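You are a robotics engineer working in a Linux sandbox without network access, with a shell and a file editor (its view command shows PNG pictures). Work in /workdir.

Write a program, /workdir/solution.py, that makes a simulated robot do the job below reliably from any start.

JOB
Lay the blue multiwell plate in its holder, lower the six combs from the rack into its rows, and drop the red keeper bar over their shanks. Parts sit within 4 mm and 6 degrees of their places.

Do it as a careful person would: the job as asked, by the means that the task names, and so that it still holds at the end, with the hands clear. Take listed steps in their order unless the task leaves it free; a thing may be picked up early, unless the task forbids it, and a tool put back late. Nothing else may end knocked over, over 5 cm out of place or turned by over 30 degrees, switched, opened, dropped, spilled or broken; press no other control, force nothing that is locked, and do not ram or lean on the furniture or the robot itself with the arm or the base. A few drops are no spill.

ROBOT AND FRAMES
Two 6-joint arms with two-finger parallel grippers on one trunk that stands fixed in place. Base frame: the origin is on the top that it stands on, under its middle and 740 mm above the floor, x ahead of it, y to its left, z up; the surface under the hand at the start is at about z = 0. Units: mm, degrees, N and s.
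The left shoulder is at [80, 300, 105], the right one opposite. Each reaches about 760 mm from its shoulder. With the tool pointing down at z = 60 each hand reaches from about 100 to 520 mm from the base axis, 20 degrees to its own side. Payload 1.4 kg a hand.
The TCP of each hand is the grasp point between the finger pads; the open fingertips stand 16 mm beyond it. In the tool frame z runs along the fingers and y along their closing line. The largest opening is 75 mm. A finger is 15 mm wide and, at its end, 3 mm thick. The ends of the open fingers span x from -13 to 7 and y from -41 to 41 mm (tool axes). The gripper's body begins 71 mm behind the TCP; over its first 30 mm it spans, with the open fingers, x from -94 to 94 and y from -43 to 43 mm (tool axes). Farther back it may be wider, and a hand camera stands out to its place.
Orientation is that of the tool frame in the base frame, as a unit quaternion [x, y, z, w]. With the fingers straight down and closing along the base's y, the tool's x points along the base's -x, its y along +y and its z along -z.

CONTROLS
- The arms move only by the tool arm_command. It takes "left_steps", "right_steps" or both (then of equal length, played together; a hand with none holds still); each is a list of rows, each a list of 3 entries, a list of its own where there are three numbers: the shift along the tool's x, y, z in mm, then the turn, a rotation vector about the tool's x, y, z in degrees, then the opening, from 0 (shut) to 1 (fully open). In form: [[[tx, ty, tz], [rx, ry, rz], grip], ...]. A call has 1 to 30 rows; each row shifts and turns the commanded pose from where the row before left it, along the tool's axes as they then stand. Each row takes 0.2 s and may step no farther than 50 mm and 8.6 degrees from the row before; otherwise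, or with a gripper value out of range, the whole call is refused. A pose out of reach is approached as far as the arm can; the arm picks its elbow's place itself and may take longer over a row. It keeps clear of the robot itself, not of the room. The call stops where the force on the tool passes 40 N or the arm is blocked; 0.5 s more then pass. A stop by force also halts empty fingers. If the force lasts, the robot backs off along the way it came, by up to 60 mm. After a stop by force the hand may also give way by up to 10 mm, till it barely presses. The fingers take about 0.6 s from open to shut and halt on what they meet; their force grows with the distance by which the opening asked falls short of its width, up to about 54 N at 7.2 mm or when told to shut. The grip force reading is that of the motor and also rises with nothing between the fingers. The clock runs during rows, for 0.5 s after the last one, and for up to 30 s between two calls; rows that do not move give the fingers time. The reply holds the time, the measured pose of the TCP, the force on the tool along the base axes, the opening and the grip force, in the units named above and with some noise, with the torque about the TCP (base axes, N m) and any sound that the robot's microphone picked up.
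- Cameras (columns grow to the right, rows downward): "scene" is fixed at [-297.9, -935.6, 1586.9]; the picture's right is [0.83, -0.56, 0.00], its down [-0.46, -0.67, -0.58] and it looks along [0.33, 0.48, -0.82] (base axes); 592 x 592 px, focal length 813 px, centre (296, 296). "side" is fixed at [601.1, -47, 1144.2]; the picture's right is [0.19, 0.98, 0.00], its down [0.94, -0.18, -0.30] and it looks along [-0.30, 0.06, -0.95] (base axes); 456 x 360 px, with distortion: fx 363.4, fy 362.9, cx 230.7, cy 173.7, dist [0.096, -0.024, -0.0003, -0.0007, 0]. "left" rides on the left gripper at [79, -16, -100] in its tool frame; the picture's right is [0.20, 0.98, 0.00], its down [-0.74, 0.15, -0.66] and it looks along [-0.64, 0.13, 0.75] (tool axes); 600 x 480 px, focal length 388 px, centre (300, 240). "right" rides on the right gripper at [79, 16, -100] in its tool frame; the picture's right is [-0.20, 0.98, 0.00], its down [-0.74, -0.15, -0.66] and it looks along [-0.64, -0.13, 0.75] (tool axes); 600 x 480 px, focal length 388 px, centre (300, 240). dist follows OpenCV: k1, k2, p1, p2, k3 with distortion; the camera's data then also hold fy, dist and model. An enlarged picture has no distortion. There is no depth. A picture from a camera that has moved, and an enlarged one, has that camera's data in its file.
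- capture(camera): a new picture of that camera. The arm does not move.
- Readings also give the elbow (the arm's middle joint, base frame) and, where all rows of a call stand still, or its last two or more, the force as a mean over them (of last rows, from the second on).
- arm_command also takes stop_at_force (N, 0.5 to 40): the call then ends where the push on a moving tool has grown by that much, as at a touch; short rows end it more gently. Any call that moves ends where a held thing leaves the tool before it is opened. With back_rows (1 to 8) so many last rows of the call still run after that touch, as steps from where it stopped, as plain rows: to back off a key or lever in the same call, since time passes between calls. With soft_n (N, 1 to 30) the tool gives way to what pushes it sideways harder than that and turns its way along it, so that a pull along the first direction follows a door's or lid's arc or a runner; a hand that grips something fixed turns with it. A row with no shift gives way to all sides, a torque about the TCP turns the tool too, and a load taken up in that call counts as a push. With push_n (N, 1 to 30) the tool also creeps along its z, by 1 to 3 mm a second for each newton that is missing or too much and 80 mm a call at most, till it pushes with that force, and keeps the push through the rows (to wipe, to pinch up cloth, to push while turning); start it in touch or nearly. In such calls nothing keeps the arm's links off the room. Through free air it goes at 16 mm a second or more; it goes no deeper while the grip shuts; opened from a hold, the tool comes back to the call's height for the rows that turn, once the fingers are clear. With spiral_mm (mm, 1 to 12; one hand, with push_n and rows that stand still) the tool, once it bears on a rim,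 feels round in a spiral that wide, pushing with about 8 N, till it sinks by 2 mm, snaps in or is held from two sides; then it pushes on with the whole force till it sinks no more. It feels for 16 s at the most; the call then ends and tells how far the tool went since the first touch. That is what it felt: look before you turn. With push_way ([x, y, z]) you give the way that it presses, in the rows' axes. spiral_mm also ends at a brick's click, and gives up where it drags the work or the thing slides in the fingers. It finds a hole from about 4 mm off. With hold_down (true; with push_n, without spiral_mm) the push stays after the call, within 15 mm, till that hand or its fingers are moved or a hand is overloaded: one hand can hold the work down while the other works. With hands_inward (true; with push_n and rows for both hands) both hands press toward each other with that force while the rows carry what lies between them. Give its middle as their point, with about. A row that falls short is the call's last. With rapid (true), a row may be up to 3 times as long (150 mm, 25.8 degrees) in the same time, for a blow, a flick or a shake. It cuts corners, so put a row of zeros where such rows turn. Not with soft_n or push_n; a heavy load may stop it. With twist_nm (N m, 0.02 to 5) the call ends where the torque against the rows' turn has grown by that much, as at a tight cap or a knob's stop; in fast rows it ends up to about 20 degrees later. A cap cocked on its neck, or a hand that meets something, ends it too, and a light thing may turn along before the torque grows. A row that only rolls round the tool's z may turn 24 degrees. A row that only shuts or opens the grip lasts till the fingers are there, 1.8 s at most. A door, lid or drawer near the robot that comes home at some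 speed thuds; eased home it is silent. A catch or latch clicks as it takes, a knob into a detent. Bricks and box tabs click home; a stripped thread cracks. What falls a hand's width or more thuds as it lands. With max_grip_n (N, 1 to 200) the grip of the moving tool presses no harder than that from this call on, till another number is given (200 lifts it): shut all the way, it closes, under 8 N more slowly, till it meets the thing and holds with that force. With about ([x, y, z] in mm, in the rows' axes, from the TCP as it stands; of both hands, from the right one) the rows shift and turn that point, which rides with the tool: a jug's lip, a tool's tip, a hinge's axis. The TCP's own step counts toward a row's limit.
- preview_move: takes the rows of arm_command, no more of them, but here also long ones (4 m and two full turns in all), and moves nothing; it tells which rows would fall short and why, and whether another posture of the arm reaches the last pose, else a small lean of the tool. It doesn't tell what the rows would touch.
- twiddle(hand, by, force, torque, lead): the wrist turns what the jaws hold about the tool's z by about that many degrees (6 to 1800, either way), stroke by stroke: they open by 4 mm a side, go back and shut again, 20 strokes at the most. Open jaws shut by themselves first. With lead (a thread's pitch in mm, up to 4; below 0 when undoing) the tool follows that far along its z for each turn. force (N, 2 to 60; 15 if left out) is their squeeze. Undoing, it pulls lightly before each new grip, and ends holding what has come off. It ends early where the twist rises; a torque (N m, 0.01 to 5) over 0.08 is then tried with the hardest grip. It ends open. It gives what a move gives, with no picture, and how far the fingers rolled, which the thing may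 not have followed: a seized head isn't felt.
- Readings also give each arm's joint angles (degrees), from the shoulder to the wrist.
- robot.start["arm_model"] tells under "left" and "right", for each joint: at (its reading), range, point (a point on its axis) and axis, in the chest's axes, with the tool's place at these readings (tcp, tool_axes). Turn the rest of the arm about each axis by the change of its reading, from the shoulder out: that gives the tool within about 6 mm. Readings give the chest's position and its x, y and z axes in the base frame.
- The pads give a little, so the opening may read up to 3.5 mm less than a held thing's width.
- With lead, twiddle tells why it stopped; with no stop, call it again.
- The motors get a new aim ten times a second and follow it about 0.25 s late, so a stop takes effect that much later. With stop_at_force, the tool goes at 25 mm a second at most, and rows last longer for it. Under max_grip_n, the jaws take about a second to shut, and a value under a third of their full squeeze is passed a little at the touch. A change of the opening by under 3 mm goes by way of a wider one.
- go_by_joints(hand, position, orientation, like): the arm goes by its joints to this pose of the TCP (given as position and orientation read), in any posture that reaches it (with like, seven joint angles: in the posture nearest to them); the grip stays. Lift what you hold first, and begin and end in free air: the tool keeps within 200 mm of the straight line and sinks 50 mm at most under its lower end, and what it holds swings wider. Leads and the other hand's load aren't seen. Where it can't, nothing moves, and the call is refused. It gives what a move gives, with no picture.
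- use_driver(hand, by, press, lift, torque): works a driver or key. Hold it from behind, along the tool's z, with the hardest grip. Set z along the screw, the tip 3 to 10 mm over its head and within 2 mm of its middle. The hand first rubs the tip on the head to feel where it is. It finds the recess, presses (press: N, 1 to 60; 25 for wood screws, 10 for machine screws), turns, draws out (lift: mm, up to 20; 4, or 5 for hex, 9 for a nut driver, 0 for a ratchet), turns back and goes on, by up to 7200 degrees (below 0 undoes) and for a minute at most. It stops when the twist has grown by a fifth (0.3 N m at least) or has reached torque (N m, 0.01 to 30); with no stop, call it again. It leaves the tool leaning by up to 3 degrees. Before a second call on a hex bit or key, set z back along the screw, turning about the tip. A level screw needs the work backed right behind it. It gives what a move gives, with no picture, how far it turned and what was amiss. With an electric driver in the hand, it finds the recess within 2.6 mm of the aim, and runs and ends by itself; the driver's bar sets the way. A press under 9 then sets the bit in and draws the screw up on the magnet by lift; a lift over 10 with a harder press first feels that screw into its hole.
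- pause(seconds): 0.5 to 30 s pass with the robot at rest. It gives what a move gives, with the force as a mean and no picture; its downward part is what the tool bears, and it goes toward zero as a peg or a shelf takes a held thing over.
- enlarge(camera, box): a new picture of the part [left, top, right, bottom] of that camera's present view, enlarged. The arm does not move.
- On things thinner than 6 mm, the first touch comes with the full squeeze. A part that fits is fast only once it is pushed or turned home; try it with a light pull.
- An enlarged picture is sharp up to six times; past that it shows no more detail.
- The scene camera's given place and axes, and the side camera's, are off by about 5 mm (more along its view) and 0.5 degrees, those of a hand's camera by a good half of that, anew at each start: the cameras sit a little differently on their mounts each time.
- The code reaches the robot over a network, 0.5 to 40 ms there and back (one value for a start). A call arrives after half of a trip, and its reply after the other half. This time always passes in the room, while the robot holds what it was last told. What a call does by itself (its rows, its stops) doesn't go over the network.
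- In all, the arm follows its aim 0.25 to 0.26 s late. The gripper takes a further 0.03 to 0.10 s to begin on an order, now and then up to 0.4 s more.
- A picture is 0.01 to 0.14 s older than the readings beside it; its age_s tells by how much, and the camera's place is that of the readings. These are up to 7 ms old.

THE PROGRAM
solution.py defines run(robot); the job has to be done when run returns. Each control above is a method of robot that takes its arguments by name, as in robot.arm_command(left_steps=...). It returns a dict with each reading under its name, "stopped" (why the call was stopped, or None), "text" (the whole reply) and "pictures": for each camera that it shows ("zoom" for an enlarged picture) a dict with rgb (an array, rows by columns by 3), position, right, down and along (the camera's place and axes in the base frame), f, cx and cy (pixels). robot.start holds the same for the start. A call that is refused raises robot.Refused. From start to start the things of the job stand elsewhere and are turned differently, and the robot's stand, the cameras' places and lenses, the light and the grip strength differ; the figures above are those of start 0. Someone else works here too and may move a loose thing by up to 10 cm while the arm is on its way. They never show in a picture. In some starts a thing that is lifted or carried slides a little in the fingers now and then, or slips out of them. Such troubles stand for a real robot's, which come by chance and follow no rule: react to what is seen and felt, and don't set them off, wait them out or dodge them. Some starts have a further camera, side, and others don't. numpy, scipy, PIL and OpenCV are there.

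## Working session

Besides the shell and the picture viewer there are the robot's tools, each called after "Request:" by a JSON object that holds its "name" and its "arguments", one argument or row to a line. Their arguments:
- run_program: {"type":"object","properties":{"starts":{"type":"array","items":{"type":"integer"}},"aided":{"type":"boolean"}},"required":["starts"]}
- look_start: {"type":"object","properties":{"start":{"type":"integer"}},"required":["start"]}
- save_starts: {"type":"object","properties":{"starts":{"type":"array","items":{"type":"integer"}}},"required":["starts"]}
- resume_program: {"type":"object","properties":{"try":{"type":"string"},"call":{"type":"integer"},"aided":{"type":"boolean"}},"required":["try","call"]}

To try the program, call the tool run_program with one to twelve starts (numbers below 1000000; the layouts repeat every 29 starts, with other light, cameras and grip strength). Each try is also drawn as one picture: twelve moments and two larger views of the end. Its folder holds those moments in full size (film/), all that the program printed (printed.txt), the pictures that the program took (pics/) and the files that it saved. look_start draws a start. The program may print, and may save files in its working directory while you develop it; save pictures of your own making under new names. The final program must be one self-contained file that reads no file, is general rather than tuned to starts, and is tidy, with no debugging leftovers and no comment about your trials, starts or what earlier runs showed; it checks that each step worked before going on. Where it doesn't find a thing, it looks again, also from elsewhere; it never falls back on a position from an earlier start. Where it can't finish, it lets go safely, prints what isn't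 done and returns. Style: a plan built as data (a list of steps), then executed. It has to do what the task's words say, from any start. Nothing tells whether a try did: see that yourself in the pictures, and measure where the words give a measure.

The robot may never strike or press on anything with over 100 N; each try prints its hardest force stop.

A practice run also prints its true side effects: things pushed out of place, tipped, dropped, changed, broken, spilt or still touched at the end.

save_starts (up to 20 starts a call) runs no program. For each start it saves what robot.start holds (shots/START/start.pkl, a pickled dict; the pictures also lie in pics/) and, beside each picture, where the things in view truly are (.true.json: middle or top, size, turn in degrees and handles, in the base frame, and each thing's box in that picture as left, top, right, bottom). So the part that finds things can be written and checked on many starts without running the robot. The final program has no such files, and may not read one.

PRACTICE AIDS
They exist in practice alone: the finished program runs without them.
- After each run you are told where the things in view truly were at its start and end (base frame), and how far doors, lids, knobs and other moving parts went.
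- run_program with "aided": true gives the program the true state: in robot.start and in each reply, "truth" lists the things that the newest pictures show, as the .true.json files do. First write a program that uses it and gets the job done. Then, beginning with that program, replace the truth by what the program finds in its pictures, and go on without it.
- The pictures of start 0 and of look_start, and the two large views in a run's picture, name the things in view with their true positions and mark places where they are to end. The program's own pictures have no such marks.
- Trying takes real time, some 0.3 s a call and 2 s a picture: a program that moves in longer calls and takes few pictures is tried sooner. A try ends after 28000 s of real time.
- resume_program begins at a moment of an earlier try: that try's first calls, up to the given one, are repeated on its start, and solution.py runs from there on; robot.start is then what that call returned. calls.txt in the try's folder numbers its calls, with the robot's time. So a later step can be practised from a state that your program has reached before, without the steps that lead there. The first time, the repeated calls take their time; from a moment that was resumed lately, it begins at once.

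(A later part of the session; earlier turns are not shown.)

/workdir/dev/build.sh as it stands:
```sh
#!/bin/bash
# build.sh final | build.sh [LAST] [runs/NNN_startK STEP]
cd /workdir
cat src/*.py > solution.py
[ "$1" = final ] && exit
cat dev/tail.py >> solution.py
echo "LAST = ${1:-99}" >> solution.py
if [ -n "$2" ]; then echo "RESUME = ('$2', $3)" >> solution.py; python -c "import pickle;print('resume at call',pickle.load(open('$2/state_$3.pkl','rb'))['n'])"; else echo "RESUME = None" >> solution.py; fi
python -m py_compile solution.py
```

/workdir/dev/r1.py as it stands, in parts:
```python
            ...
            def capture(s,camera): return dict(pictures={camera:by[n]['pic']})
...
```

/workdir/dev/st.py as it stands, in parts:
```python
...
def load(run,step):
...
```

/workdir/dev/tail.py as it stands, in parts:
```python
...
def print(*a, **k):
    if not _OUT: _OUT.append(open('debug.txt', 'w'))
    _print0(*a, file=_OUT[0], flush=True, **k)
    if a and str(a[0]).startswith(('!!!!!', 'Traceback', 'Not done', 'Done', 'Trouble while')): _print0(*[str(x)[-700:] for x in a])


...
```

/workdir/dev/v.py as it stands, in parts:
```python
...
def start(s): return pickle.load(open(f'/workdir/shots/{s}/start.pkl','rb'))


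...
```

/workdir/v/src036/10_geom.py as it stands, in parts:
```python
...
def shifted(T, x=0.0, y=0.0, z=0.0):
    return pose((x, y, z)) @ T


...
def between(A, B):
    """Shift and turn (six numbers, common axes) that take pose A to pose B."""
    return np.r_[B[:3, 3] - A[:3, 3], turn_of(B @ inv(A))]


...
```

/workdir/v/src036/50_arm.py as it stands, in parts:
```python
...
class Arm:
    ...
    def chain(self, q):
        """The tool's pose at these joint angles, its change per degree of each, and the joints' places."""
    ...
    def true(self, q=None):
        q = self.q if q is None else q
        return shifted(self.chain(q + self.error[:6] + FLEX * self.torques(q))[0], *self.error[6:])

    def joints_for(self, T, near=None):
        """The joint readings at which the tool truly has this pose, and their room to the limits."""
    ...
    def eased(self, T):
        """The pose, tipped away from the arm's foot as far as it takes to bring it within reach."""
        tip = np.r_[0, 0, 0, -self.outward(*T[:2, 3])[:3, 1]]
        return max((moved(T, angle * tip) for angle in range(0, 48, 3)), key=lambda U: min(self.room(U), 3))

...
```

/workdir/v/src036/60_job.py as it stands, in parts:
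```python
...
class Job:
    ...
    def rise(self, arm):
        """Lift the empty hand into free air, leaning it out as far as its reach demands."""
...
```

```bash
cd /workdir && cat > solution.py <<'E'
import numpy as np
from scipy.spatial.transform import Rotation
def run(robot):
    R = Rotation.from_quat(robot.start["left_orientation"]).as_matrix()
    across, along, up = np.array([.375, .927, 0]), np.array([.927, -.375, 0]), np.array([0, 0, 1.0])
    for moves in ([(8 * up - 3 * across, 1)], [(8 * up, 0)], [(8 * up, 0)], [(-7 * up + 1.5 * across, -0.67)] * 3 + [(7 * up, 0)] * 3, [(12 * up, 0)] * 4):
        rows = []
        for d, w in moves:
            rows.append([(R.T @ d).tolist(), (R.T @ (w * along)).tolist(), 0])
            R = R @ Rotation.from_rotvec(R.T @ (w * along), degrees=True).as_matrix()
        r = robot.arm_command(left_steps=rows)
        c = robot.capture(camera="scene")
        out = [(t["name"][:7], t["centre"], t["yaw"], t["tilt"]) for t in c["truth"] if "rack" in t["name"] or "comb" in t["name"] and 200 < t["centre"][1] < 312]
        print(r["left_position"], r["left_ft_force"], r["left_finger_gap"], r["stopped"], out)
E
```

```text
(no output)
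```

Request:
{"name": "resume_program", "arguments": {
  "try": "runs/026_start213",
  "call": 170,
  "aided": true
}}

```text
start 213: the program ran to its end; ended at 233 s after 10 calls; force stops 0; side effects: load comb is still touched; picture: runs/036_start213/film.png
truly, at the start (base frame, mm): blue multiwell plate middle [301.0, -364.0, 44.0], turned -102.0 degrees; slim pipette comb middle [243.0, 178.0, 81.0], turned -22.0 degrees; slim pipette comb middle [260.0, 216.0, 81.0], turned -22.0 degrees; slim pipette comb middle [274.0, 256.0, 81.0], turned -22.0 degrees; slim pipette comb middle [288.0, 291.0, 81.0], turned -22.0 degrees; slim pipette comb middle [305.0, 331.0, 81.0], turned -22.0 degrees; slim pipette comb middle [322.0, 372.0, 81.0], turned -22.0 degrees; keeper bar middle [333.0, -550.0, 7.0], turned -48.0 degrees; rest block middle [301.0, -364.0, 17.0], turned -102.0 degrees; six-row rack middle [282.0, 273.0, 23.0], turned -22.0 degrees; plate case middle [588.0, 353.0, 43.0], turned -92.0 degrees; leaflet middle [553.0, -111.0, 142.0], turned -97.0 degrees; tube case middle [588.0, -497.0, 43.0], turned -89.0 degrees
truly, at the end (base frame, mm): blue multiwell plate middle [259.0, -73.0, 86.0], turned -90.0 degrees; slim pipette comb middle [335.0, -73.0, 79.0], turned -89.0 degrees; slim pipette comb middle [305.0, -74.0, 79.0], turned -90.0 degrees; slim pipette comb middle [275.0, -73.0, 79.0], turned -90.0 degrees; slim pipette comb middle [284.0, 291.0, 145.0], turned -21.0 degrees; slim pipette comb middle [302.0, 330.0, 81.0], turned -21.0 degrees; slim pipette comb middle [318.0, 372.0, 81.0], turned -21.0 degrees; keeper bar middle [333.0, -550.0, 7.0], turned -48.0 degrees; six-row rack middle [279.0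, 272.0, 23.0], turned -21.0 degrees; rest block middle [301.0, -364.0, 17.0], turned -102.0 degrees; plate case middle [588.0, 353.0, 43.0], turned -92.0 degrees; leaflet middle [553.0, -111.0, 142.0], turned -97.0 degrees
[287.4, 288.1, 142.9] [-0.2, 4.9, -8.5] 15.3 None [('slim pi', [288.0, 291.0, 81.0], -22.0, 2), ('six-row', [282.0, 273.0, 23.0], -22.0, 0)]
[287.0, 288.1, 143.4] [2.3, 1.6, -10.6] 15.3 None [('slim pi', [288.0, 291.0, 81.0], -22.0, 2), ('six-row', [281.0, 273.0, 23.0], -22.0, 0)]
[282.7, 287.7, 146.2] [2.2, 2.0, -12.6] 15.3 None [('slim pi', [285.0, 290.0, 84.0], -21.0, 3), ('six-row', [279.0, 272.0, 23.0], -21.0, 0)]
[281.5, 290.5, 159.4] [-1.3, 0.2, -5.7] 15.1 None [('slim pi', [283.0, 291.0, 97.0], -21.0, 2), ('six-row', [279.0, 272.0, 23.0], -21.0, 0)]
[282.5, 290.3, 207.2] [-0.9, 0.5, -4.1] 15.1 None [('slim pi', [284.0, 291.0, 145.0], -21.0, 2), ('six-row', [279.0, 272.0, 23.0], -21.0, 0)]
```

```bash
cd /workdir && dev/build.sh final && md5sum solution.py
```

```text
6ccab5d00b4d7ef91b9132dfa482ab01  solution.py
```

Request:
{"name": "run_program", "arguments": {
  "starts": [232,235,237,239,242,244,248,251,253,255,256,258]
}}

```text
start 232: the program ran to its end; ended at 425 s after 305 calls; force stops 0; side effects: none; picture: runs/037_start232/film.png
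truly, at the start (base frame, mm): blue multiwell plate middle [284.0, -337.0, 44.0], turned -52.0 degrees; slim pipette comb middle [426.0, 188.0, 81.0], turned 2.0 degrees; slim pipette comb middle [424.0, 230.0, 81.0], turned 2.0 degrees; slim pipette comb middle [422.0, 272.0, 81.0], turned 2.0 degrees; slim pipette comb middle [421.0, 314.0, 81.0], turned 2.0 degrees; slim pipette comb middle [419.0, 356.0, 81.0], turned 2.0 degrees; slim pipette comb middle [417.0, 398.0, 81.0], turned 2.0 degrees; keeper bar middle [235.0, -504.0, 7.0], turned 66.0 degrees; six-row rack middle [422.0, 291.0, 23.0], turned 2.0 degrees; rest block middle [284.0, -337.0, 17.0], turned -52.0 degrees; tube case middle [638.0, -447.0, 43.0], turned -89.0 degrees; plate case middle [638.0, 403.0, 43.0], turned -91.0 degrees; leaflet middle [645.0, 13.0, 142.0], turned -88.0 degrees
truly, at the end (base frame, mm): blue multiwell plate middle [308.0, -23.0, 86.0], turned -90.0 degrees; slim pipette comb middle [385.0, -22.0, 79.0], turned -90.0 degrees; slim pipette comb middle [355.0, -22.0, 79.0], turned -90.0 degrees; slim pipette comb middle [324.0, -22.0, 79.0], turned -90.0 degrees; slim pipette comb middle [293.0, -22.0, 79.0], turned -90.0 degrees; slim pipette comb middle [264.0, -23.0, 79.0], turned -90.0 degrees; slim pipette comb middle [233.0, -23.0, 79.0], turned -90.0 degrees; keeper bar middle [309.0, -22.0, 127.0], turned 90.0 degrees; rest block middle [284.0, -337.0, 17.0], turned -52.0 degrees; six-row rack middle [422.0, 291.0, 23.0], turned 2.0 degrees
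Done: plate, six combs and keeper bar are in place.

start 235: the program ran to its end; ended at 485 s after 338 calls; force stops 0; side effects: none; picture: runs/037_start235/film.png
truly, at the start (base frame, mm): blue multiwell plate middle [348.0, -333.0, 44.0], turned -101.0 degrees; slim pipette comb middle [311.0, 137.0, 81.0], turned 5.0 degrees; slim pipette comb middle [307.0, 179.0, 81.0], turned 5.0 degrees; slim pipette comb middle [304.0, 217.0, 81.0], turned 5.0 degrees; slim pipette comb middle [300.0, 262.0, 81.0], turned 5.0 degrees; slim pipette comb middle [297.0, 305.0, 81.0], turned 5.0 degrees; slim pipette comb middle [292.0, 346.0, 81.0], turned 5.0 degrees; keeper bar middle [332.0, -527.0, 7.0], turned -35.0 degrees; six-row rack middle [302.0, 240.0, 23.0], turned 5.0 degrees; rest block middle [348.0, -333.0, 17.0], turned -101.0 degrees; leaflet middle [576.0, -140.0, 142.0], turned -90.0 degrees; plate case middle [588.0, 353.0, 43.0], turned -91.0 degrees; tube case middle [588.0, -497.0, 43.0], turned -88.0 degrees
truly, at the end (base frame, mm): blue multiwell plate middle [258.0, -73.0, 86.0], turned -90.0 degrees; slim pipette comb middle [335.0, -74.0, 79.0], turned -90.0 degrees; slim pipette comb middle [305.0, -74.0, 79.0], turned -90.0 degrees; slim pipette comb middle [275.0, -73.0, 79.0], turned -90.0 degrees; slim pipette comb middle [244.0, -73.0, 79.0], turned -90.0 degrees; slim pipette comb middle [214.0, -73.0, 79.0], turned -90.0 degrees; slim pipette comb middle [183.0, -74.0, 79.0], turned -90.0 degrees; keeper bar middle [259.0, -74.0, 127.0], turned 90.0 degrees; rest block middle [348.0, -333.0, 17.0], turned -101.0 degrees; six-row rack middle [302.0, 240.0, 23.0], turned 5.0 degrees; leaflet middle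 [576.0, -140.0, 142.0], turned -90.0 degrees
Trouble: the comb 3 has slipped out of the fingers
Trouble: the left arm was stopped: stopped in row 9 (left hand): the held thing left the tool; the commanded pose is now the measured one
Done: plate, six combs and keeper bar are in place.

start 237: the program ran to its end; ended at 430 s after 325 calls; force stops 0; side effects: none; picture: runs/037_start237/film.png
truly, at the start (base frame, mm): blue multiwell plate middle [308.0, -291.0, 44.0], turned -128.0 degrees; slim pipette comb middle [345.0, 169.0, 81.0], turned -15.0 degrees; slim pipette comb middle [355.0, 210.0, 81.0], turned -15.0 degrees; slim pipette comb middle [366.0, 251.0, 81.0], turned -15.0 degrees; slim pipette comb middle [376.0, 291.0, 81.0], turned -15.0 degrees; slim pipette comb middle [387.0, 332.0, 81.0], turned -15.0 degrees; slim pipette comb middle [398.0, 372.0, 81.0], turned -15.0 degrees; keeper bar middle [321.0, -471.0, 7.0], turned -86.0 degrees; six-row rack middle [371.0, 269.0, 23.0], turned -15.0 degrees; rest block middle [308.0, -291.0, 17.0], turned -128.0 degrees; tube case middle [638.0, -447.0, 43.0], turned -89.0 degrees; leaflet middle [641.0, -94.0, 142.0], turned -91.0 degrees; plate case middle [638.0, 403.0, 43.0], turned -91.0 degrees
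truly, at the end (base frame, mm): blue multiwell plate middle [309.0, -23.0, 86.0], turned -90.0 degrees; slim pipette comb middle [386.0, -23.0, 79.0], turned -90.0 degrees; slim pipette comb middle [355.0, -23.0, 79.0], turned -90.0 degrees; slim pipette comb middle [325.0, -23.0, 79.0], turned -90.0 degrees; slim pipette comb middle [294.0, -23.0, 79.0], turned -90.0 degrees; slim pipette comb middle [265.0, -23.0, 79.0], turned -90.0 degrees; slim pipette comb middle [234.0, -23.0, 79.0], turned -90.0 degrees; keeper bar middle [310.0, -24.0, 127.0], turned -90.0 degrees; rest block middle [308.0, -291.0, 17.0], turned -128.0 degrees; six-row rack middle [371.0, 269.0, 23.0], turned -15.0 degrees
Done: plate, six combs and keeper bar are in place.

start 239: the program ran to its end; ended at 443 s after 313 calls; force stops 0; side effects: none; picture: runs/037_start239/film.png
truly, at the start (base frame, mm): blue multiwell plate middle [300.0, -374.0, 44.0], turned -94.0 degrees; slim pipette comb middle [367.0, 136.0, 81.0], turned 16.0 degrees; slim pipette comb middle [355.0, 176.0, 81.0], turned 16.0 degrees; slim pipette comb middle [344.0, 217.0, 81.0], turned 16.0 degrees; slim pipette comb middle [333.0, 257.0, 81.0], turned 16.0 degrees; slim pipette comb middle [322.0, 298.0, 81.0], turned 16.0 degrees; slim pipette comb middle [310.0, 338.0, 81.0], turned 16.0 degrees; keeper bar middle [329.0, -543.0, 7.0], turned 103.0 degrees; six-row rack middle [339.0, 235.0, 23.0], turned 16.0 degrees; rest block middle [300.0, -374.0, 17.0], turned -94.0 degrees; plate case middle [588.0, 353.0, 43.0], turned -91.0 degrees; tube case middle [588.0, -497.0, 43.0], turned -88.0 degrees; leaflet middle [595.0, -58.0, 142.0], turned -90.0 degrees
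truly, at the end (base frame, mm): blue multiwell plate middle [259.0, -73.0, 86.0], turned -90.0 degrees; slim pipette comb middle [336.0, -73.0, 79.0], turned -90.0 degrees; slim pipette comb middle [305.0, -73.0, 79.0], turned -90.0 degrees; slim pipette comb middle [275.0, -74.0, 79.0], turned -90.0 degrees; slim pipette comb middle [244.0, -74.0, 79.0], turned -90.0 degrees; slim pipette comb middle [214.0, -73.0, 79.0], turned -90.0 degrees; slim pipette comb middle [184.0, -74.0, 79.0], turned -90.0 degrees; keeper bar middle [259.0, -73.0, 127.0], turned 90.0 degrees; rest block middle [300.0, -374.0, 17.0], turned -94.0 degrees; six-row rack middle [339.0, 235.0, 23.0], turned 16.0 degrees
Done: plate, six combs and keeper bar are in place.

start 242: the program ran to its end; ended at 436 s after 316 calls; force stops 0; side effects: none; picture: runs/037_start242/film.png
truly, at the start (base frame, mm): blue multiwell plate middle [301.0, -364.0, 44.0], turned -102.0 degrees; slim pipette comb middle [243.0, 178.0, 81.0], turned -22.0 degrees; slim pipette comb middle [260.0, 216.0, 81.0], turned -22.0 degrees; slim pipette comb middle [274.0, 256.0, 81.0], turned -22.0 degrees; slim pipette comb middle [288.0, 291.0, 81.0], turned -22.0 degrees; slim pipette comb middle [305.0, 331.0, 81.0], turned -22.0 degrees; slim pipette comb middle [322.0, 372.0, 81.0], turned -22.0 degrees; keeper bar middle [333.0, -550.0, 7.0], turned -48.0 degrees; rest block middle [301.0, -364.0, 17.0], turned -102.0 degrees; six-row rack middle [282.0, 273.0, 23.0], turned -22.0 degrees; plate case middle [588.0, 353.0, 43.0], turned -92.0 degrees; leaflet middle [553.0, -111.0, 142.0], turned -97.0 degrees; tube case middle [588.0, -497.0, 43.0], turned -89.0 degrees
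truly, at the end (base frame, mm): blue multiwell plate middle [257.0, -73.0, 86.0], turned -90.0 degrees; slim pipette comb middle [334.0, -73.0, 79.0], turned -90.0 degrees; slim pipette comb middle [304.0, -73.0, 79.0], turned -90.0 degrees; slim pipette comb middle [274.0, -74.0, 79.0], turned -90.0 degrees; slim pipette comb middle [243.0, -74.0, 79.0], turned -90.0 degrees; slim pipette comb middle [213.0, -74.0, 79.0], turned -90.0 degrees; slim pipette comb middle [182.0, -73.0, 79.0], turned -90.0 degrees; keeper bar middle [258.0, -74.0, 127.0], turned -90.0 degrees; rest block middle [301.0, -364.0, 17.0], turned -102.0 degrees; six-row rack middle [282.0, 273.0, 23.0], turned -22.0 degrees; leaflet middle [553.0, -111.0, 142.0], turned -97.0 degrees
Done: plate, six combs and keeper bar are in place.

start 244: the program ran to its end; ended at 487 s after 340 calls; force stops 0; side effects: none; picture: runs/037_start244/film.png
truly, at the start (base frame, mm): blue multiwell plate middle [368.0, -399.0, 44.0], turned -91.0 degrees; slim pipette comb middle [427.0, 157.0, 81.0], turned 7.0 degrees; slim pipette comb middle [422.0, 199.0, 81.0], turned 7.0 degrees; slim pipette comb middle [417.0, 240.0, 81.0], turned 7.0 degrees; slim pipette comb middle [411.0, 282.0, 81.0], turned 7.0 degrees; slim pipette comb middle [406.0, 324.0, 81.0], turned 7.0 degrees; slim pipette comb middle [400.0, 365.0, 81.0], turned 7.0 degrees; keeper bar middle [368.0, -569.0, 7.0], turned 75.0 degrees; rest block middle [368.0, -399.0, 17.0], turned -91.0 degrees; six-row rack middle [414.0, 259.0, 23.0], turned 7.0 degrees; leaflet middle [604.0, -121.0, 142.0], turned -96.0 degrees; tube case middle [638.0, -497.0, 43.0], turned -89.0 degrees; plate case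 middle [638.0, 353.0, 43.0], turned -91.0 degrees
truly, at the end (base frame, mm): blue multiwell plate middle [308.0, -73.0, 86.0], turned -90.0 degrees; slim pipette comb middle [384.0, -74.0, 79.0], turned -90.0 degrees; slim pipette comb middle [354.0, -73.0, 79.0], turned -90.0 degrees; slim pipette comb middle [324.0, -73.0, 79.0], turned -90.0 degrees; slim pipette comb middle [293.0, -74.0, 79.0], turned -90.0 degrees; slim pipette comb middle [263.0, -73.0, 79.0], turned -90.0 degrees; slim pipette comb middle [233.0, -73.0, 79.0], turned -90.0 degrees; keeper bar middle [308.0, -73.0, 127.0], turned 90.0 degrees; rest block middle [368.0, -399.0, 17.0], turned -91.0 degrees; six-row rack middle [414.0, 259.0, 23.0], turned 7.0 degrees
Trouble: the left arm was stopped: stopped in row 7 (left hand): the held thing left the tool; the commanded pose is now the measured one
Done: plate, six combs and keeper bar are in place.

start 248: the program ran to its end; ended at 475 s after 339 calls; force stops 0; side effects: none; picture: runs/037_start248/film.png
truly, at the start (base frame, mm): blue multiwell plate middle [320.0, -317.0, 44.0], turned -91.0 degrees; slim pipette comb middle [243.0, 188.0, 81.0], turned -16.0 degrees; slim pipette comb middle [255.0, 228.0, 81.0], turned -16.0 degrees; slim pipette comb middle [267.0, 272.0, 81.0], turned -16.0 degrees; slim pipette comb middle [279.0, 313.0, 81.0], turned -16.0 degrees; slim pipette comb middle [289.0, 349.0, 81.0], turned -16.0 degrees; slim pipette comb middle [301.0, 390.0, 81.0], turned -16.0 degrees; keeper bar middle [228.0, -549.0, 7.0], turned -156.0 degrees; rest block middle [320.0, -317.0, 17.0], turned -91.0 degrees; six-row rack middle [272.0, 291.0, 23.0], turned -16.0 degrees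; plate case middle [588.0, 353.0, 43.0], turned -92.0 degrees; tube case middle [588.0, -497.0, 43.0], turned -89.0 degrees; leaflet middle [569.0, -48.0, 142.0], turned -84.0 degrees
truly, at the end (base frame, mm): blue multiwell plate middle [259.0, -73.0, 86.0], turned -90.0 degrees; slim pipette comb middle [336.0, -73.0, 79.0], turned -90.0 degrees; slim pipette comb middle [305.0, -74.0, 79.0], turned -90.0 degrees; slim pipette comb middle [275.0, -74.0, 79.0], turned -90.0 degrees; slim pipette comb middle [244.0, -74.0, 79.0], turned -90.0 degrees; slim pipette comb middle [214.0, -74.0, 79.0], turned -90.0 degrees; slim pipette comb middle [184.0, -73.0, 79.0], turned -90.0 degrees; keeper bar middle [260.0, -74.0, 127.0], turned -90.0 degrees; rest block middle [320.0, -317.0, 17.0], turned -91.0 degrees; six-row rack middle [272.0, 291.0, 23.0], turned -16.0 degrees
Trouble: the left arm was stopped: stopped in row 9 (left hand): the held thing left the tool; the commanded pose is now the measured one
Done: plate, six combs and keeper bar are in place.

start 251: the program ran to its end; ended at 452 s after 328 calls; force stops 0; side effects: none; picture: runs/037_start251/film.png
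truly, at the start (base frame, mm): blue multiwell plate middle [310.0, -348.0, 44.0], turned -86.0 degrees; slim pipette comb middle [364.0, 202.0, 81.0], turned 27.0 degrees; slim pipette comb middle [344.0, 239.0, 81.0], turned 27.0 degrees; slim pipette comb middle [325.0, 277.0, 81.0], turned 27.0 degrees; slim pipette comb middle [306.0, 314.0, 81.0], turned 27.0 degrees; slim pipette comb middle [286.0, 351.0, 81.0], turned 27.0 degrees; slim pipette comb middle [267.0, 389.0, 81.0], turned 27.0 degrees; keeper bar middle [319.0, -509.0, 7.0], turned -113.0 degrees; rest block middle [310.0, -348.0, 17.0], turned -86.0 degrees; plate case middle [638.0, 353.0, 43.0], turned -91.0 degrees; six-row rack middle [317.0, 294.0, 23.0], turned 27.0 degrees; leaflet middle [601.0, -75.0, 142.0], turned -89.0 degrees; tube case middle [638.0, -497.0, 43.0], turned -88.0 degrees
truly, at the end (base frame, mm): blue multiwell plate middle [308.0, -73.0, 86.0], turned -90.0 degrees; slim pipette comb middle [385.0, -73.0, 79.0], turned -90.0 degrees; slim pipette comb middle [355.0, -72.0, 79.0], turned -90.0 degrees; slim pipette comb middle [324.0, -72.0, 79.0], turned -90.0 degrees; slim pipette comb middle [294.0, -74.0, 79.0], turned -90.0 degrees; slim pipette comb middle [263.0, -74.0, 79.0], turned -90.0 degrees; slim pipette comb middle [233.0, -74.0, 79.0], turned -90.0 degrees; keeper bar middle [308.0, -73.0, 127.0], turned -89.0 degrees; rest block middle [310.0, -348.0, 17.0], turned -86.0 degrees; six-row rack middle [316.0, 294.0, 23.0], turned 27.0 degrees
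Done: plate, six combs and keeper bar are in place.

start 253: the program ran to its end; ended at 468 s after 328 calls; force stops 0; side effects: none; picture: runs/037_start253/film.png
truly, at the start (base frame, mm): blue multiwell plate middle [353.0, -320.0, 44.0], turned -109.0 degrees; slim pipette comb middle [367.0, 202.0, 81.0], turned -3.0 degrees; slim pipette comb middle [369.0, 244.0, 81.0], turned -3.0 degrees; slim pipette comb middle [371.0, 286.0, 81.0], turned -3.0 degrees; slim pipette comb middle [372.0, 328.0, 81.0], turned -3.0 degrees; slim pipette comb middle [374.0, 369.0, 81.0], turned -3.0 degrees; slim pipette comb middle [376.0, 411.0, 81.0], turned -3.0 degrees; keeper bar middle [409.0, -505.0, 7.0], turned 134.0 degrees; rest block middle [353.0, -320.0, 17.0], turned -109.0 degrees; six-row rack middle [371.0, 305.0, 23.0], turned -3.0 degrees; tube case middle [588.0, -447.0, 43.0], turned -89.0 degrees; leaflet middle [598.0, -40.0, 142.0], turned -90.0 degrees; plate case middle [588.0, 403.0, 43.0], turned -92.0 degrees
truly, at the end (base frame, mm): blue multiwell plate middle [259.0, -21.0, 86.0], turned -90.0 degrees; slim pipette comb middle [335.0, -22.0, 79.0], turned -90.0 degrees; slim pipette comb middle [305.0, -21.0, 79.0], turned -90.0 degrees; slim pipette comb middle [274.0, -21.0, 79.0], turned -90.0 degrees; slim pipette comb middle [245.0, -21.0, 79.0], turned -90.0 degrees; slim pipette comb middle [214.0, -22.0, 79.0], turned -90.0 degrees; slim pipette comb middle [184.0, -22.0, 79.0], turned -90.0 degrees; keeper bar middle [259.0, -22.0, 127.0], turned 90.0 degrees; rest block middle [353.0, -320.0, 17.0], turned -109.0 degrees; six-row rack middle [371.0, 305.0, 23.0], turned -3.0 degrees
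Done: plate, six combs and keeper bar are in place.

start 255: the program ran to its end; ended at 438 s after 317 calls; force stops 0; side effects: none; picture: runs/037_start255/film.png
truly, at the start (base frame, mm): blue multiwell plate middle [311.0, -354.0, 44.0], turned -106.0 degrees; slim pipette comb middle [246.0, 187.0, 81.0], turned -9.0 degrees; slim pipette comb middle [252.0, 225.0, 81.0], turned -9.0 degrees; slim pipette comb middle [258.0, 270.0, 81.0], turned -9.0 degrees; slim pipette comb middle [265.0, 312.0, 81.0], turned -9.0 degrees; slim pipette comb middle [271.0, 353.0, 81.0], turned -9.0 degrees; slim pipette comb middle [278.0, 394.0, 81.0], turned -9.0 degrees; keeper bar middle [373.0, -485.0, 7.0], turned -98.0 degrees; six-row rack middle [261.0, 289.0, 23.0], turned -9.0 degrees; rest block middle [311.0, -354.0, 17.0], turned -106.0 degrees; leaflet middle [558.0, -92.0, 142.0], turned -83.0 degrees; tube case middle [588.0, -497.0, 43.0], turned -88.0 degrees; plate case middle [588.0, 353.0, 43.0], turned -91.0 degrees
truly, at the end (base frame, mm): blue multiwell plate middle [258.0, -73.0, 86.0], turned -90.0 degrees; slim pipette comb middle [335.0, -74.0, 79.0], turned -90.0 degrees; slim pipette comb middle [304.0, -73.0, 79.0], turned -90.0 degrees; slim pipette comb middle [274.0, -73.0, 79.0], turned -90.0 degrees; slim pipette comb middle [243.0, -74.0, 79.0], turned -90.0 degrees; slim pipette comb middle [213.0, -73.0, 79.0], turned -90.0 degrees; slim pipette comb middle [183.0, -72.0, 79.0], turned -90.0 degrees; keeper bar middle [259.0, -73.0, 127.0], turned -90.0 degrees; rest block middle [311.0, -354.0, 17.0], turned -106.0 degrees; six-row rack middle [261.0, 289.0, 23.0], turned -9.0 degrees
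Done: plate, six combs and keeper bar are in place.

start 256: the program ran to its end; ended at 481 s after 350 calls; force stops 0; side effects: none; picture: runs/037_start256/film.png
truly, at the start (base frame, mm): blue multiwell plate middle [419.0, -270.0, 44.0], turned -82.0 degrees; slim pipette comb middle [333.0, 209.0, 81.0], turned -21.0 degrees; slim pipette comb middle [348.0, 248.0, 81.0], turned -21.0 degrees; slim pipette comb middle [363.0, 287.0, 81.0], turned -21.0 degrees; slim pipette comb middle [378.0, 327.0, 81.0], turned -21.0 degrees; slim pipette comb middle [393.0, 366.0, 81.0], turned -21.0 degrees; slim pipette comb middle [407.0, 405.0, 81.0], turned -21.0 degrees; keeper bar middle [152.0, -137.0, 7.0], turned -141.0 degrees; rest block middle [419.0, -270.0, 17.0], turned -82.0 degrees; six-row rack middle [370.0, 305.0, 23.0], turned -21.0 degrees; tube case middle [638.0, -447.0, 43.0], turned -89.0 degrees; leaflet middle [643.0, 45.0, 142.0], turned -91.0 degrees; plate case middle [638.0, 403.0, 43.0], turned -91.0 degrees
truly, at the end (base frame, mm): blue multiwell plate middle [309.0, -22.0, 86.0], turned -90.0 degrees; slim pipette comb middle [385.0, -23.0, 79.0], turned -90.0 degrees; slim pipette comb middle [355.0, -24.0, 79.0], turned -90.0 degrees; slim pipette comb middle [325.0, -23.0, 79.0], turned -90.0 degrees; slim pipette comb middle [295.0, -22.0, 79.0], turned -90.0 degrees; slim pipette comb middle [264.0, -23.0, 79.0], turned -90.0 degrees; slim pipette comb middle [234.0, -23.0, 79.0], turned -90.0 degrees; keeper bar middle [310.0, -23.0, 127.0], turned 90.0 degrees; six-row rack middle [370.0, 305.0, 23.0], turned -21.0 degrees; rest block middle [419.0, -270.0, 17.0], turned -82.0 degrees
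Trouble: the right arm was stopped: stopped in row 8 (right hand): the held thing left the tool; the commanded pose is now the measured one
Trouble: the right hand can't reach a pose on its way
Trouble: the right hand can't reach a pose on its way
Trouble: the right hand can't reach a pose on its way
Done: plate, six combs and keeper bar are in place.

start 258: the program ran to its end; ended at 421 s after 319 calls; force stops 0; side effects: none; picture: runs/037_start258/film.png
truly, at the start (base frame, mm): blue multiwell plate middle [303.0, -281.0, 44.0], turned -72.0 degrees; slim pipette comb middle [252.0, 230.0, 81.0], turned -14.0 degrees; slim pipette comb middle [262.0, 274.0, 81.0], turned -14.0 degrees; slim pipette comb middle [272.0, 315.0, 81.0], turned -14.0 degrees; slim pipette comb middle [282.0, 355.0, 81.0], turned -14.0 degrees; slim pipette comb middle [292.0, 396.0, 81.0], turned -14.0 degrees; slim pipette comb middle [302.0, 437.0, 81.0], turned -14.0 degrees; keeper bar middle [417.0, -428.0, 7.0], turned -105.0 degrees; rest block middle [303.0, -281.0, 17.0], turned -72.0 degrees; six-row rack middle [277.0, 333.0, 23.0], turned -14.0 degrees; leaflet middle [601.0, 43.0, 142.0], turned -91.0 degrees; tube case middle [638.0, -447.0, 43.0], turned -89.0 degrees; plate case middle [638.0, 403.0, 43.0], turned -92.0 degrees
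truly, at the end (base frame, mm): blue multiwell plate middle [308.0, -23.0, 86.0], turned -90.0 degrees; slim pipette comb middle [385.0, -23.0, 79.0], turned -90.0 degrees; slim pipette comb middle [354.0, -23.0, 79.0], turned -90.0 degrees; slim pipette comb middle [324.0, -23.0, 79.0], turned -90.0 degrees; slim pipette comb middle [294.0, -24.0, 79.0], turned -90.0 degrees; slim pipette comb middle [263.0, -23.0, 79.0], turned -90.0 degrees; slim pipette comb middle [234.0, -23.0, 79.0], turned -90.0 degrees; keeper bar middle [309.0, -23.0, 127.0], turned -90.0 degrees; rest block middle [303.0, -281.0, 17.0], turned -72.0 degrees; six-row rack middle [277.0, 333.0, 23.0], turned -14.0 degrees
Trouble: the left arm was stopped: stopped in row 3 (left hand): the held thing left the tool; the commanded pose is now the measured one
Done: plate, six combs and keeper bar are in place.
```

```bash
cd /workdir && md5sum solution.py && sed -n '15,45p' runs/037_start256/calls.txt | tr '\n' ';'; echo; ls runs/037_start256/pics/*.png | sed 's/.*\///' | head -24 | tr '\n' ' '; echo; ls runs/037_start256/pics/*.png | sed 's/.*\///' | tail -36 | tr '\n' ' '; echo; tail -75 runs/037_start256/calls.txt | tr '\n' ';'
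```

```text
6ccab5d00b4d7ef91b9132dfa482ab01  solution.py
15 22.8 s capture;16 25.3 s arm_command;17 25.3 s capture;18 26.8 s arm_command;19 27.8 s arm_command;20 29.1 s arm_command;21 30.0 s arm_command;22 31.5 s arm_command;23 34.0 s arm_command;24 34.0 s capture;25 37.8 s arm_command;26 37.8 s capture;27 38.3 s capture;28 38.4 s enlarge;29 40.5 s arm_command;30 41.4 s arm_command;31 41.5 s capture;32 42.0 s capture;33 42.1 s enlarge;34 44.3 s arm_command;35 45.2 s arm_command;36 45.2 s capture;37 45.3 s enlarge;38 46.3 s arm_command;39 47.8 s arm_command;40 49.6 s arm_command;41 49.6 s capture;42 49.6 s enlarge;43 52.0 s arm_command;44 54.6 s arm_command;45 57.2 s arm_command;
000_left.png 000_right.png 000_scene.png 000_side.png 006_zoom.png 009_left.png 011_right.png 012_zoom.png 015_zoom.png 019_right.png 021_right.png 029_right.png 032_right.png 033_left.png 034_zoom.png 037_right.png 038_left.png 039_zoom.png 043_left.png 044_zoom.png 049_left.png 050_zoom.png 055_left.png 059_left.png 
290_zoom.png 294_left.png 295_right.png 296_zoom.png 302_right.png 303_zoom.png 307_right.png 308_zoom.png 311_zoom.png 312_zoom.png 316_right.png 319_right.png 329_left.png 330_zoom.png 333_right.png 336_right.png 338_right.png 345_right.png 355_right.png 357_right.png 363_right.png 365_right.png 367_right.png 368_left.png 369_zoom.png 372_right.png 373_left.png 374_zoom.png 378_left.png 379_zoom.png 384_left.png 385_zoom.png 389_left.png 390_zoom.png 391_right.png 392_zoom.png 
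276 378.8 s arm_command;277 379.9 s arm_command;278 379.9 s capture;279 382.4 s arm_command;280 383.4 s arm_command;281 383.4 s capture;282 384.9 s arm_command;283 386.4 s arm_command;284 387.9 s arm_command;285 390.1 s arm_command;286 391.0 s arm_command;287 392.6 s arm_command;288 393.8 s arm_command;289 395.0 s arm_command;290 396.3 s arm_command;291 396.3 s capture;292 396.4 s enlarge;293 399.5 s arm_command;294 399.5 s capture;295 408.8 s arm_command;296 409.9 s arm_command;297 409.9 s capture;298 412.6 s arm_command;299 412.6 s capture;300 414.2 s arm_command;301 415.7 s arm_command;302 417.2 s arm_command;303 420.4 s arm_command;304 425.7 s arm_command;305 425.8 s capture;306 428.4 s arm_command;307 429.9 s arm_command;308 430.9 s arm_command;309 431.8 s arm_command;310 433.3 s arm_command;311 435.0 s arm_command;312 438.7 s arm_command;313 441.5 s arm_command;314 442.8 s arm_command;315 442.8 s capture;316 445.3 s arm_command;317 445.3 s capture;318 446.9 s arm_command;319 448.3 s arm_command;320 449.8 s arm_command;321 452.9 s arm_command;322 452.9 s capture;323 455.3 s arm_command;324 455.3 s capture;325 458.0 s arm_command;326 458.0 s capture;327 458.1 s capture;328 458.2 s enlarge;329 462.7 s arm_command;330 463.6 s arm_command;331 463.6 s capture;332 463.7 s capture;333 463.9 s enlarge;334 469.2 s arm_command;335 470.3 s arm_command;336 471.2 s arm_command;337 471.3 s capture;338 471.4 s enlarge;339 472.4 s arm_command;340 474.0 s arm_command;341 475.7 s arm_command;342 475.7 s capture;343 475.8 s enlarge;344 476.9 s arm_command;345 478.5 s arm_command;346 481.1 s arm_command;347 481.1 s capture;348 481.2 s enlarge;349 481.2 s capture;350 481.3 s enlarge;
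```

View /workdir/runs/037_start256/film.png

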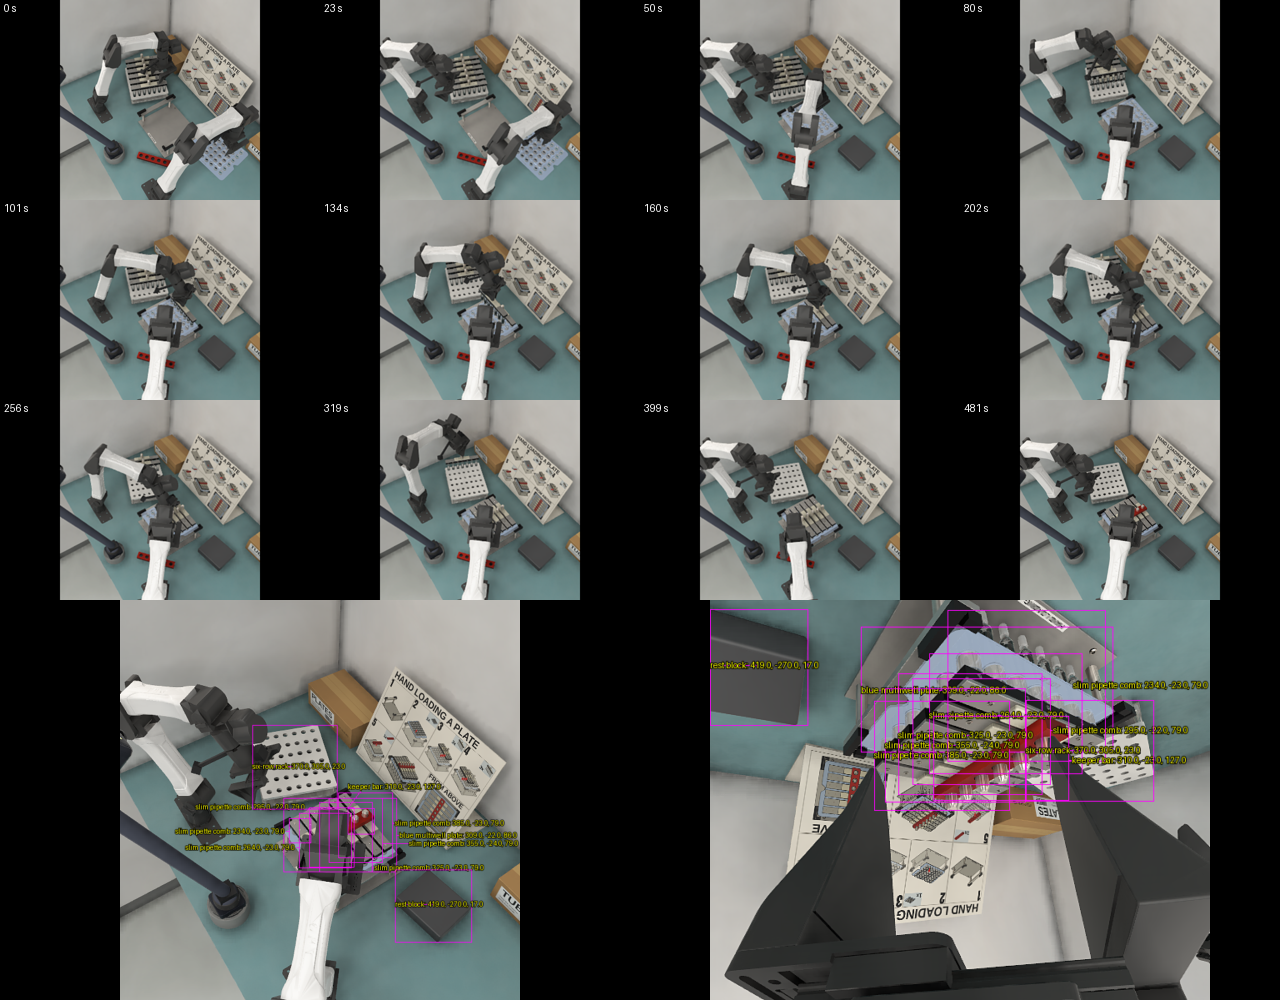

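```bash
cd /workdir && cat > dev/k2.py <<'E'
import sys,pickle,glob,numpy as np,types
src=''.join(open(f).read() for f in sorted(glob.glob('/workdir/src/*.py')))
S=types.ModuleType('S'); exec(src,S.__dict__)
np.set_printoptions(suppress=True,precision=1,linewidth=200)
class R:
    Refused=Exception
def go(d):
    try: r=R(); r.start=pickle.load(open(d+'/start.pkl','rb')); L=pickle.load(open(d+'/log.pkl','rb'))
    except Exception: return d,0,[]
    job=S.Job(r); n=0; bad=[]; prev={}
    for e in L:
        a=e.get('arm')
        if not a: continue
        arm=getattr(job,a['side']); p=prev.get(a['side'],a['q']); prev[a['side']]=a['q']
        for t in ((.33,.66,1) if np.abs(p-a['q']).max()>8 else (1,) if np.abs(p-a['q']).max()>2 else ()):
            q=p+(a['q']-p)*t
            arm.q=arm.aim=q; arm.error=a['error'].copy(); arm.weight=0; arm.command=arm.chain(q)[0]
            if arm.true()[2,3]>=200: continue
            def follow(path,*x,**k):
                arm.q=arm.aim=path[-1]
            arm.follow=follow; n+=1; T=arm.true()
            try:
                job.rise(arm)
                if arm.true()[2,3]<195: bad.append((e['n'],'low',arm.true()[:3,3]))
            except S.Trouble as x: bad.append((e['n'],a['side'],T[:3,3],q))
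    return d,n,bad
if __name__=='__main__':
    from multiprocessing import Pool
    ds=sorted(sum((glob.glob('/workdir/runs/'+g) for g in sys.argv[1:]),[]))
    for d,n,bad in Pool(4).imap(go,ds):
        print(d.split('/')[-1],n,len(bad),flush=True)
        for b in bad[:8]: print('    ',*b)
E
nproc; ls -d runs/02[1245]* | tr '\n' ' '; cd dev && OMP_NUM_THREADS=1 timeout 560 python k2.py '024*' '025*' '022*'; python -c "
import pickle;s=pickle.load(open('/workdir/runs/032_start213/start.pkl','rb'));print(s['arm_model']['right']['range'])"
```

```text
2
runs/022_start22 runs/022_start24 runs/022_start38 runs/022_start43 runs/022_start51 runs/022_start53 runs/024_start111 runs/024_start82 runs/025_start140 runs/025_start169 runs/025_start78 runs/025_start79 runs/025_start80 runs/025_start81 runs/025_start83 runs/025_start84 runs/025_start85 runs/025_start86 runs/025_start92 runs/025_start93 022_start22 135 0
022_start24 133 0
022_start38 130 0
022_start43 134 0
022_start51 145 0
022_start53 172 1
     324 right [126.7 -97.1  31.5] [ 74.3 -10.1 133.6  50.7  80.4 -56.4]
024_start111 155 10
     290 right [129.9 -99.2 149.4] [ 79.9  -8.8 106.5  80.9  90.6 -50.5]
     290 right [129.7 -98.9 130.5] [ 79.9  -8.1 110.4  77.4  90.5 -50.6]
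     290 right [ 129.2 -100.2  110.9] [ 79.9  -7.4 114.3  73.7  90.4 -50.6]
     292 right [129.5 -93.6  86. ] [ 80.   -6.  117.9  69.   90.4 -50.6]
     292 right [129.2 -93.   65.1] [ 80.2  -4.7 121.6  64.3  90.4 -50.6]
     292 right [128.4 -94.2  44. ] [ 80.3  -3.2 125.3  59.5  90.4 -50.5]
     295 right [ 126.7 -100.1   19.1] [ 80.5  -2.2 130.5  52.5  90.3 -50.7]
     297 right [128.7 -86.3  71.2] [ 80.8  -6.  121.2  62.6  90.6 -50.5]
024_start82 162 8
     280 right [133.6 -96.5 110.5] [ 78.7  -6.6 114.3  74.4  90.2 -52.1]
     282 right [136.5 -87.5  84.3] [ 78.7  -4.9 117.3  70.   89.8 -52.1]
     282 right [135.7 -85.4  64.5] [ 78.8  -3.2 120.3  65.7  89.4 -52.1]
     282 right [134.5 -84.8  44.3] [ 78.8  -1.4 123.4  61.2  89.  -52.1]
     285 right [129.4 -91.9  19.3] [ 79.5  -0.6 129.   54.2  89.1 -51.3]
     287 right [131.1 -79.   71.6] [ 79.7  -4.4 119.8  64.4  89.2 -51.1]
     287 right [130.9 -78.3 126.2] [ 79.9  -8.2 110.6  74.6  89.4 -50.9]
     287 right [128.4 -90.8 181.7] [ 80.1 -12.2 101.1  85.1  89.6 -50.7]
025_start140 161 11
     291 right [ 129.4 -101.5  165.7] [ 80.2 -11.9 105.5  82.6  90.8 -50. ]
     292 right [130.  -99.4 147. ] [ 80.  -10.3 108.6  79.7  90.6 -50.3]
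     292 right [130.2 -99.  128.1] [ 79.9  -8.8 111.7  76.9  90.4 -50.6]
     292 right [ 130.2 -100.2  108.6] [ 79.7  -7.1 114.9  74.   90.2 -50.8]
     294 right [131.8 -93.4  83.2] [ 79.7  -5.6 118.1  69.4  90.2 -50.9]
     294 right [132.  -91.4  63.5] [ 79.7  -4.  121.4  64.8  90.2 -50.9]
     294 right [131.9 -91.   43.4] [ 79.8  -2.4 124.7  60.1  90.1 -51. ]
     298 right [132.9 -90.3  18.2] [ 79.5   0.5 128.3  54.9  89.  -51.3]
025_start169 154 10
     274 right [131.2 -98.1 167.3] [ 79.3  -9.7 102.9  84.7  90.6 -50.7]
     275 right [131.1 -96.3 148.4] [ 79.3  -9.1 106.8  81.1  90.6 -50.8]
     275 right [130.8 -96.  129.3] [ 79.4  -8.5 110.7  77.5  90.5 -50.9]
     275 right [130.2 -97.2 109.7] [ 79.5  -7.9 114.7  73.7  90.4 -51. ]
     277 right [126.3 -92.7  84.9] [ 79.9  -6.7 118.5  68.8  90.6 -50.6]
     277 right [125.  -91.8  64.3] [ 80.4  -5.5 122.2  64.   90.8 -50.3]
     277 right [123.3 -92.7  43.5] [ 80.9  -4.3 126.1  59.   91.  -49.9]
     281 right [122.7 -98.5  19.3] [ 81.3  -2.9 131.1  52.1  91.2 -49.4]
025_start78 162 0
025_start79 153 0
025_start80 133 0
025_start81 136 0
025_start83 135 0
025_start84 143 0
025_start85 133 0
025_start86 133 0
025_start92 134 0
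025_start93 131 0
[[-148.0, 173.0], [-88.0, 118.0], [0.0, 0.0], [2.0, 175.0], [-88.0, 88.0], [2.0, 178.0], [-118.0, 118.0]]
```

```bash
cd /workdir/dev && cat > k3.py <<'E'
from k2 import *
d='/workdir/runs/025_start169'
r=R(); r.start=pickle.load(open(d+'/start.pkl','rb')); L={e['n']:e for e in pickle.load(open(d+'/log.pkl','rb'))}
job=S.Job(r); arm=job.right; a=L[277]['arm']; arm.q=arm.aim=a['q']; arm.error=a['error'].copy()
T=arm.true(); print(arm.limits.T)
for z in np.arange(S.FREE_Z+10-T[2,3],0,-25)[::-1]:
    U=arm.eased(S.shifted(T,z=z)); print(z.round(),S.between(T,U),*arm.joints_for(U),'| near',*arm.joints_for(U,arm.q))
E
python k3.py
```

```text
[[-148.  -88.    2.  -88.    2. -118.]
 [ 173.  118.  175.   88.  178.  118.]]
6.0 [0.  0.  6.5 0.  0.  0. ] [ 80.9  -4.8 125.   60.5  91.  -49.9] 27.45668446607762 | near [ 80.9  -4.8 125.   60.5  91.  -49.9] 27.456571605248648
31.0 [ 0.   0.  31.5  0.   0.   0. ] [ 80.9  -6.3 120.5  66.6  91.  -49.9] 21.42866497514342 | near [ 80.9  -6.3 120.5  66.6  91.  -49.9] 21.42990439988725
56.0 [ 0.   0.  56.5  0.   0.   0. ] [ 80.9  -7.2 115.5  72.4  91.  -49.9] 15.572527736526041 | near [ 80.9  -7.2 115.5  72.4  91.  -49.9] 15.572544865256646
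81.0 [ 0.   0.  81.5  0.   0.   0. ] [ 80.9  -7.5 110.1  78.2  91.  -49.9] 9.843739749476384 | near [ 80.9  -7.5 110.1  78.2  91.  -49.9] 9.843857772928942
106.0 [  0.    0.  106.5   0.    0.    0. ] [ 80.9  -7.2 104.2  83.8  91.  -49.9] 4.188702370607288 | near [ 80.9  -7.2 104.2  83.8  91.  -49.9] 4.1890196956014165
131.0 [  0.    0.  131.5   5.7  -1.8   0. ] [ 81.6 -11.7 101.9  84.6  91.9 -49.3] 3.365745827078598 | near [ 81.6 -11.7 101.9  84.6  91.9 -49.3] 3.3661367594963707
156.0 [  0.    0.  156.5   5.7  -1.8   0. ] [ 81.6 -10.3  94.9  90.2  91.9 -49.3] -2.2282380789505964 | near [ 81.6 -10.3  94.9  90.2  91.9 -49.3] -2.2290087263078107
181.0 [  0.    0.  181.5   2.9  -0.9   0. ] [ 81.2  -5.8  85.1  98.5  91.4 -49.6] -10.515726355707997 | near [ 81.2  -5.8  85.1  98.5  91.4 -49.6] -10.515199284823609
```

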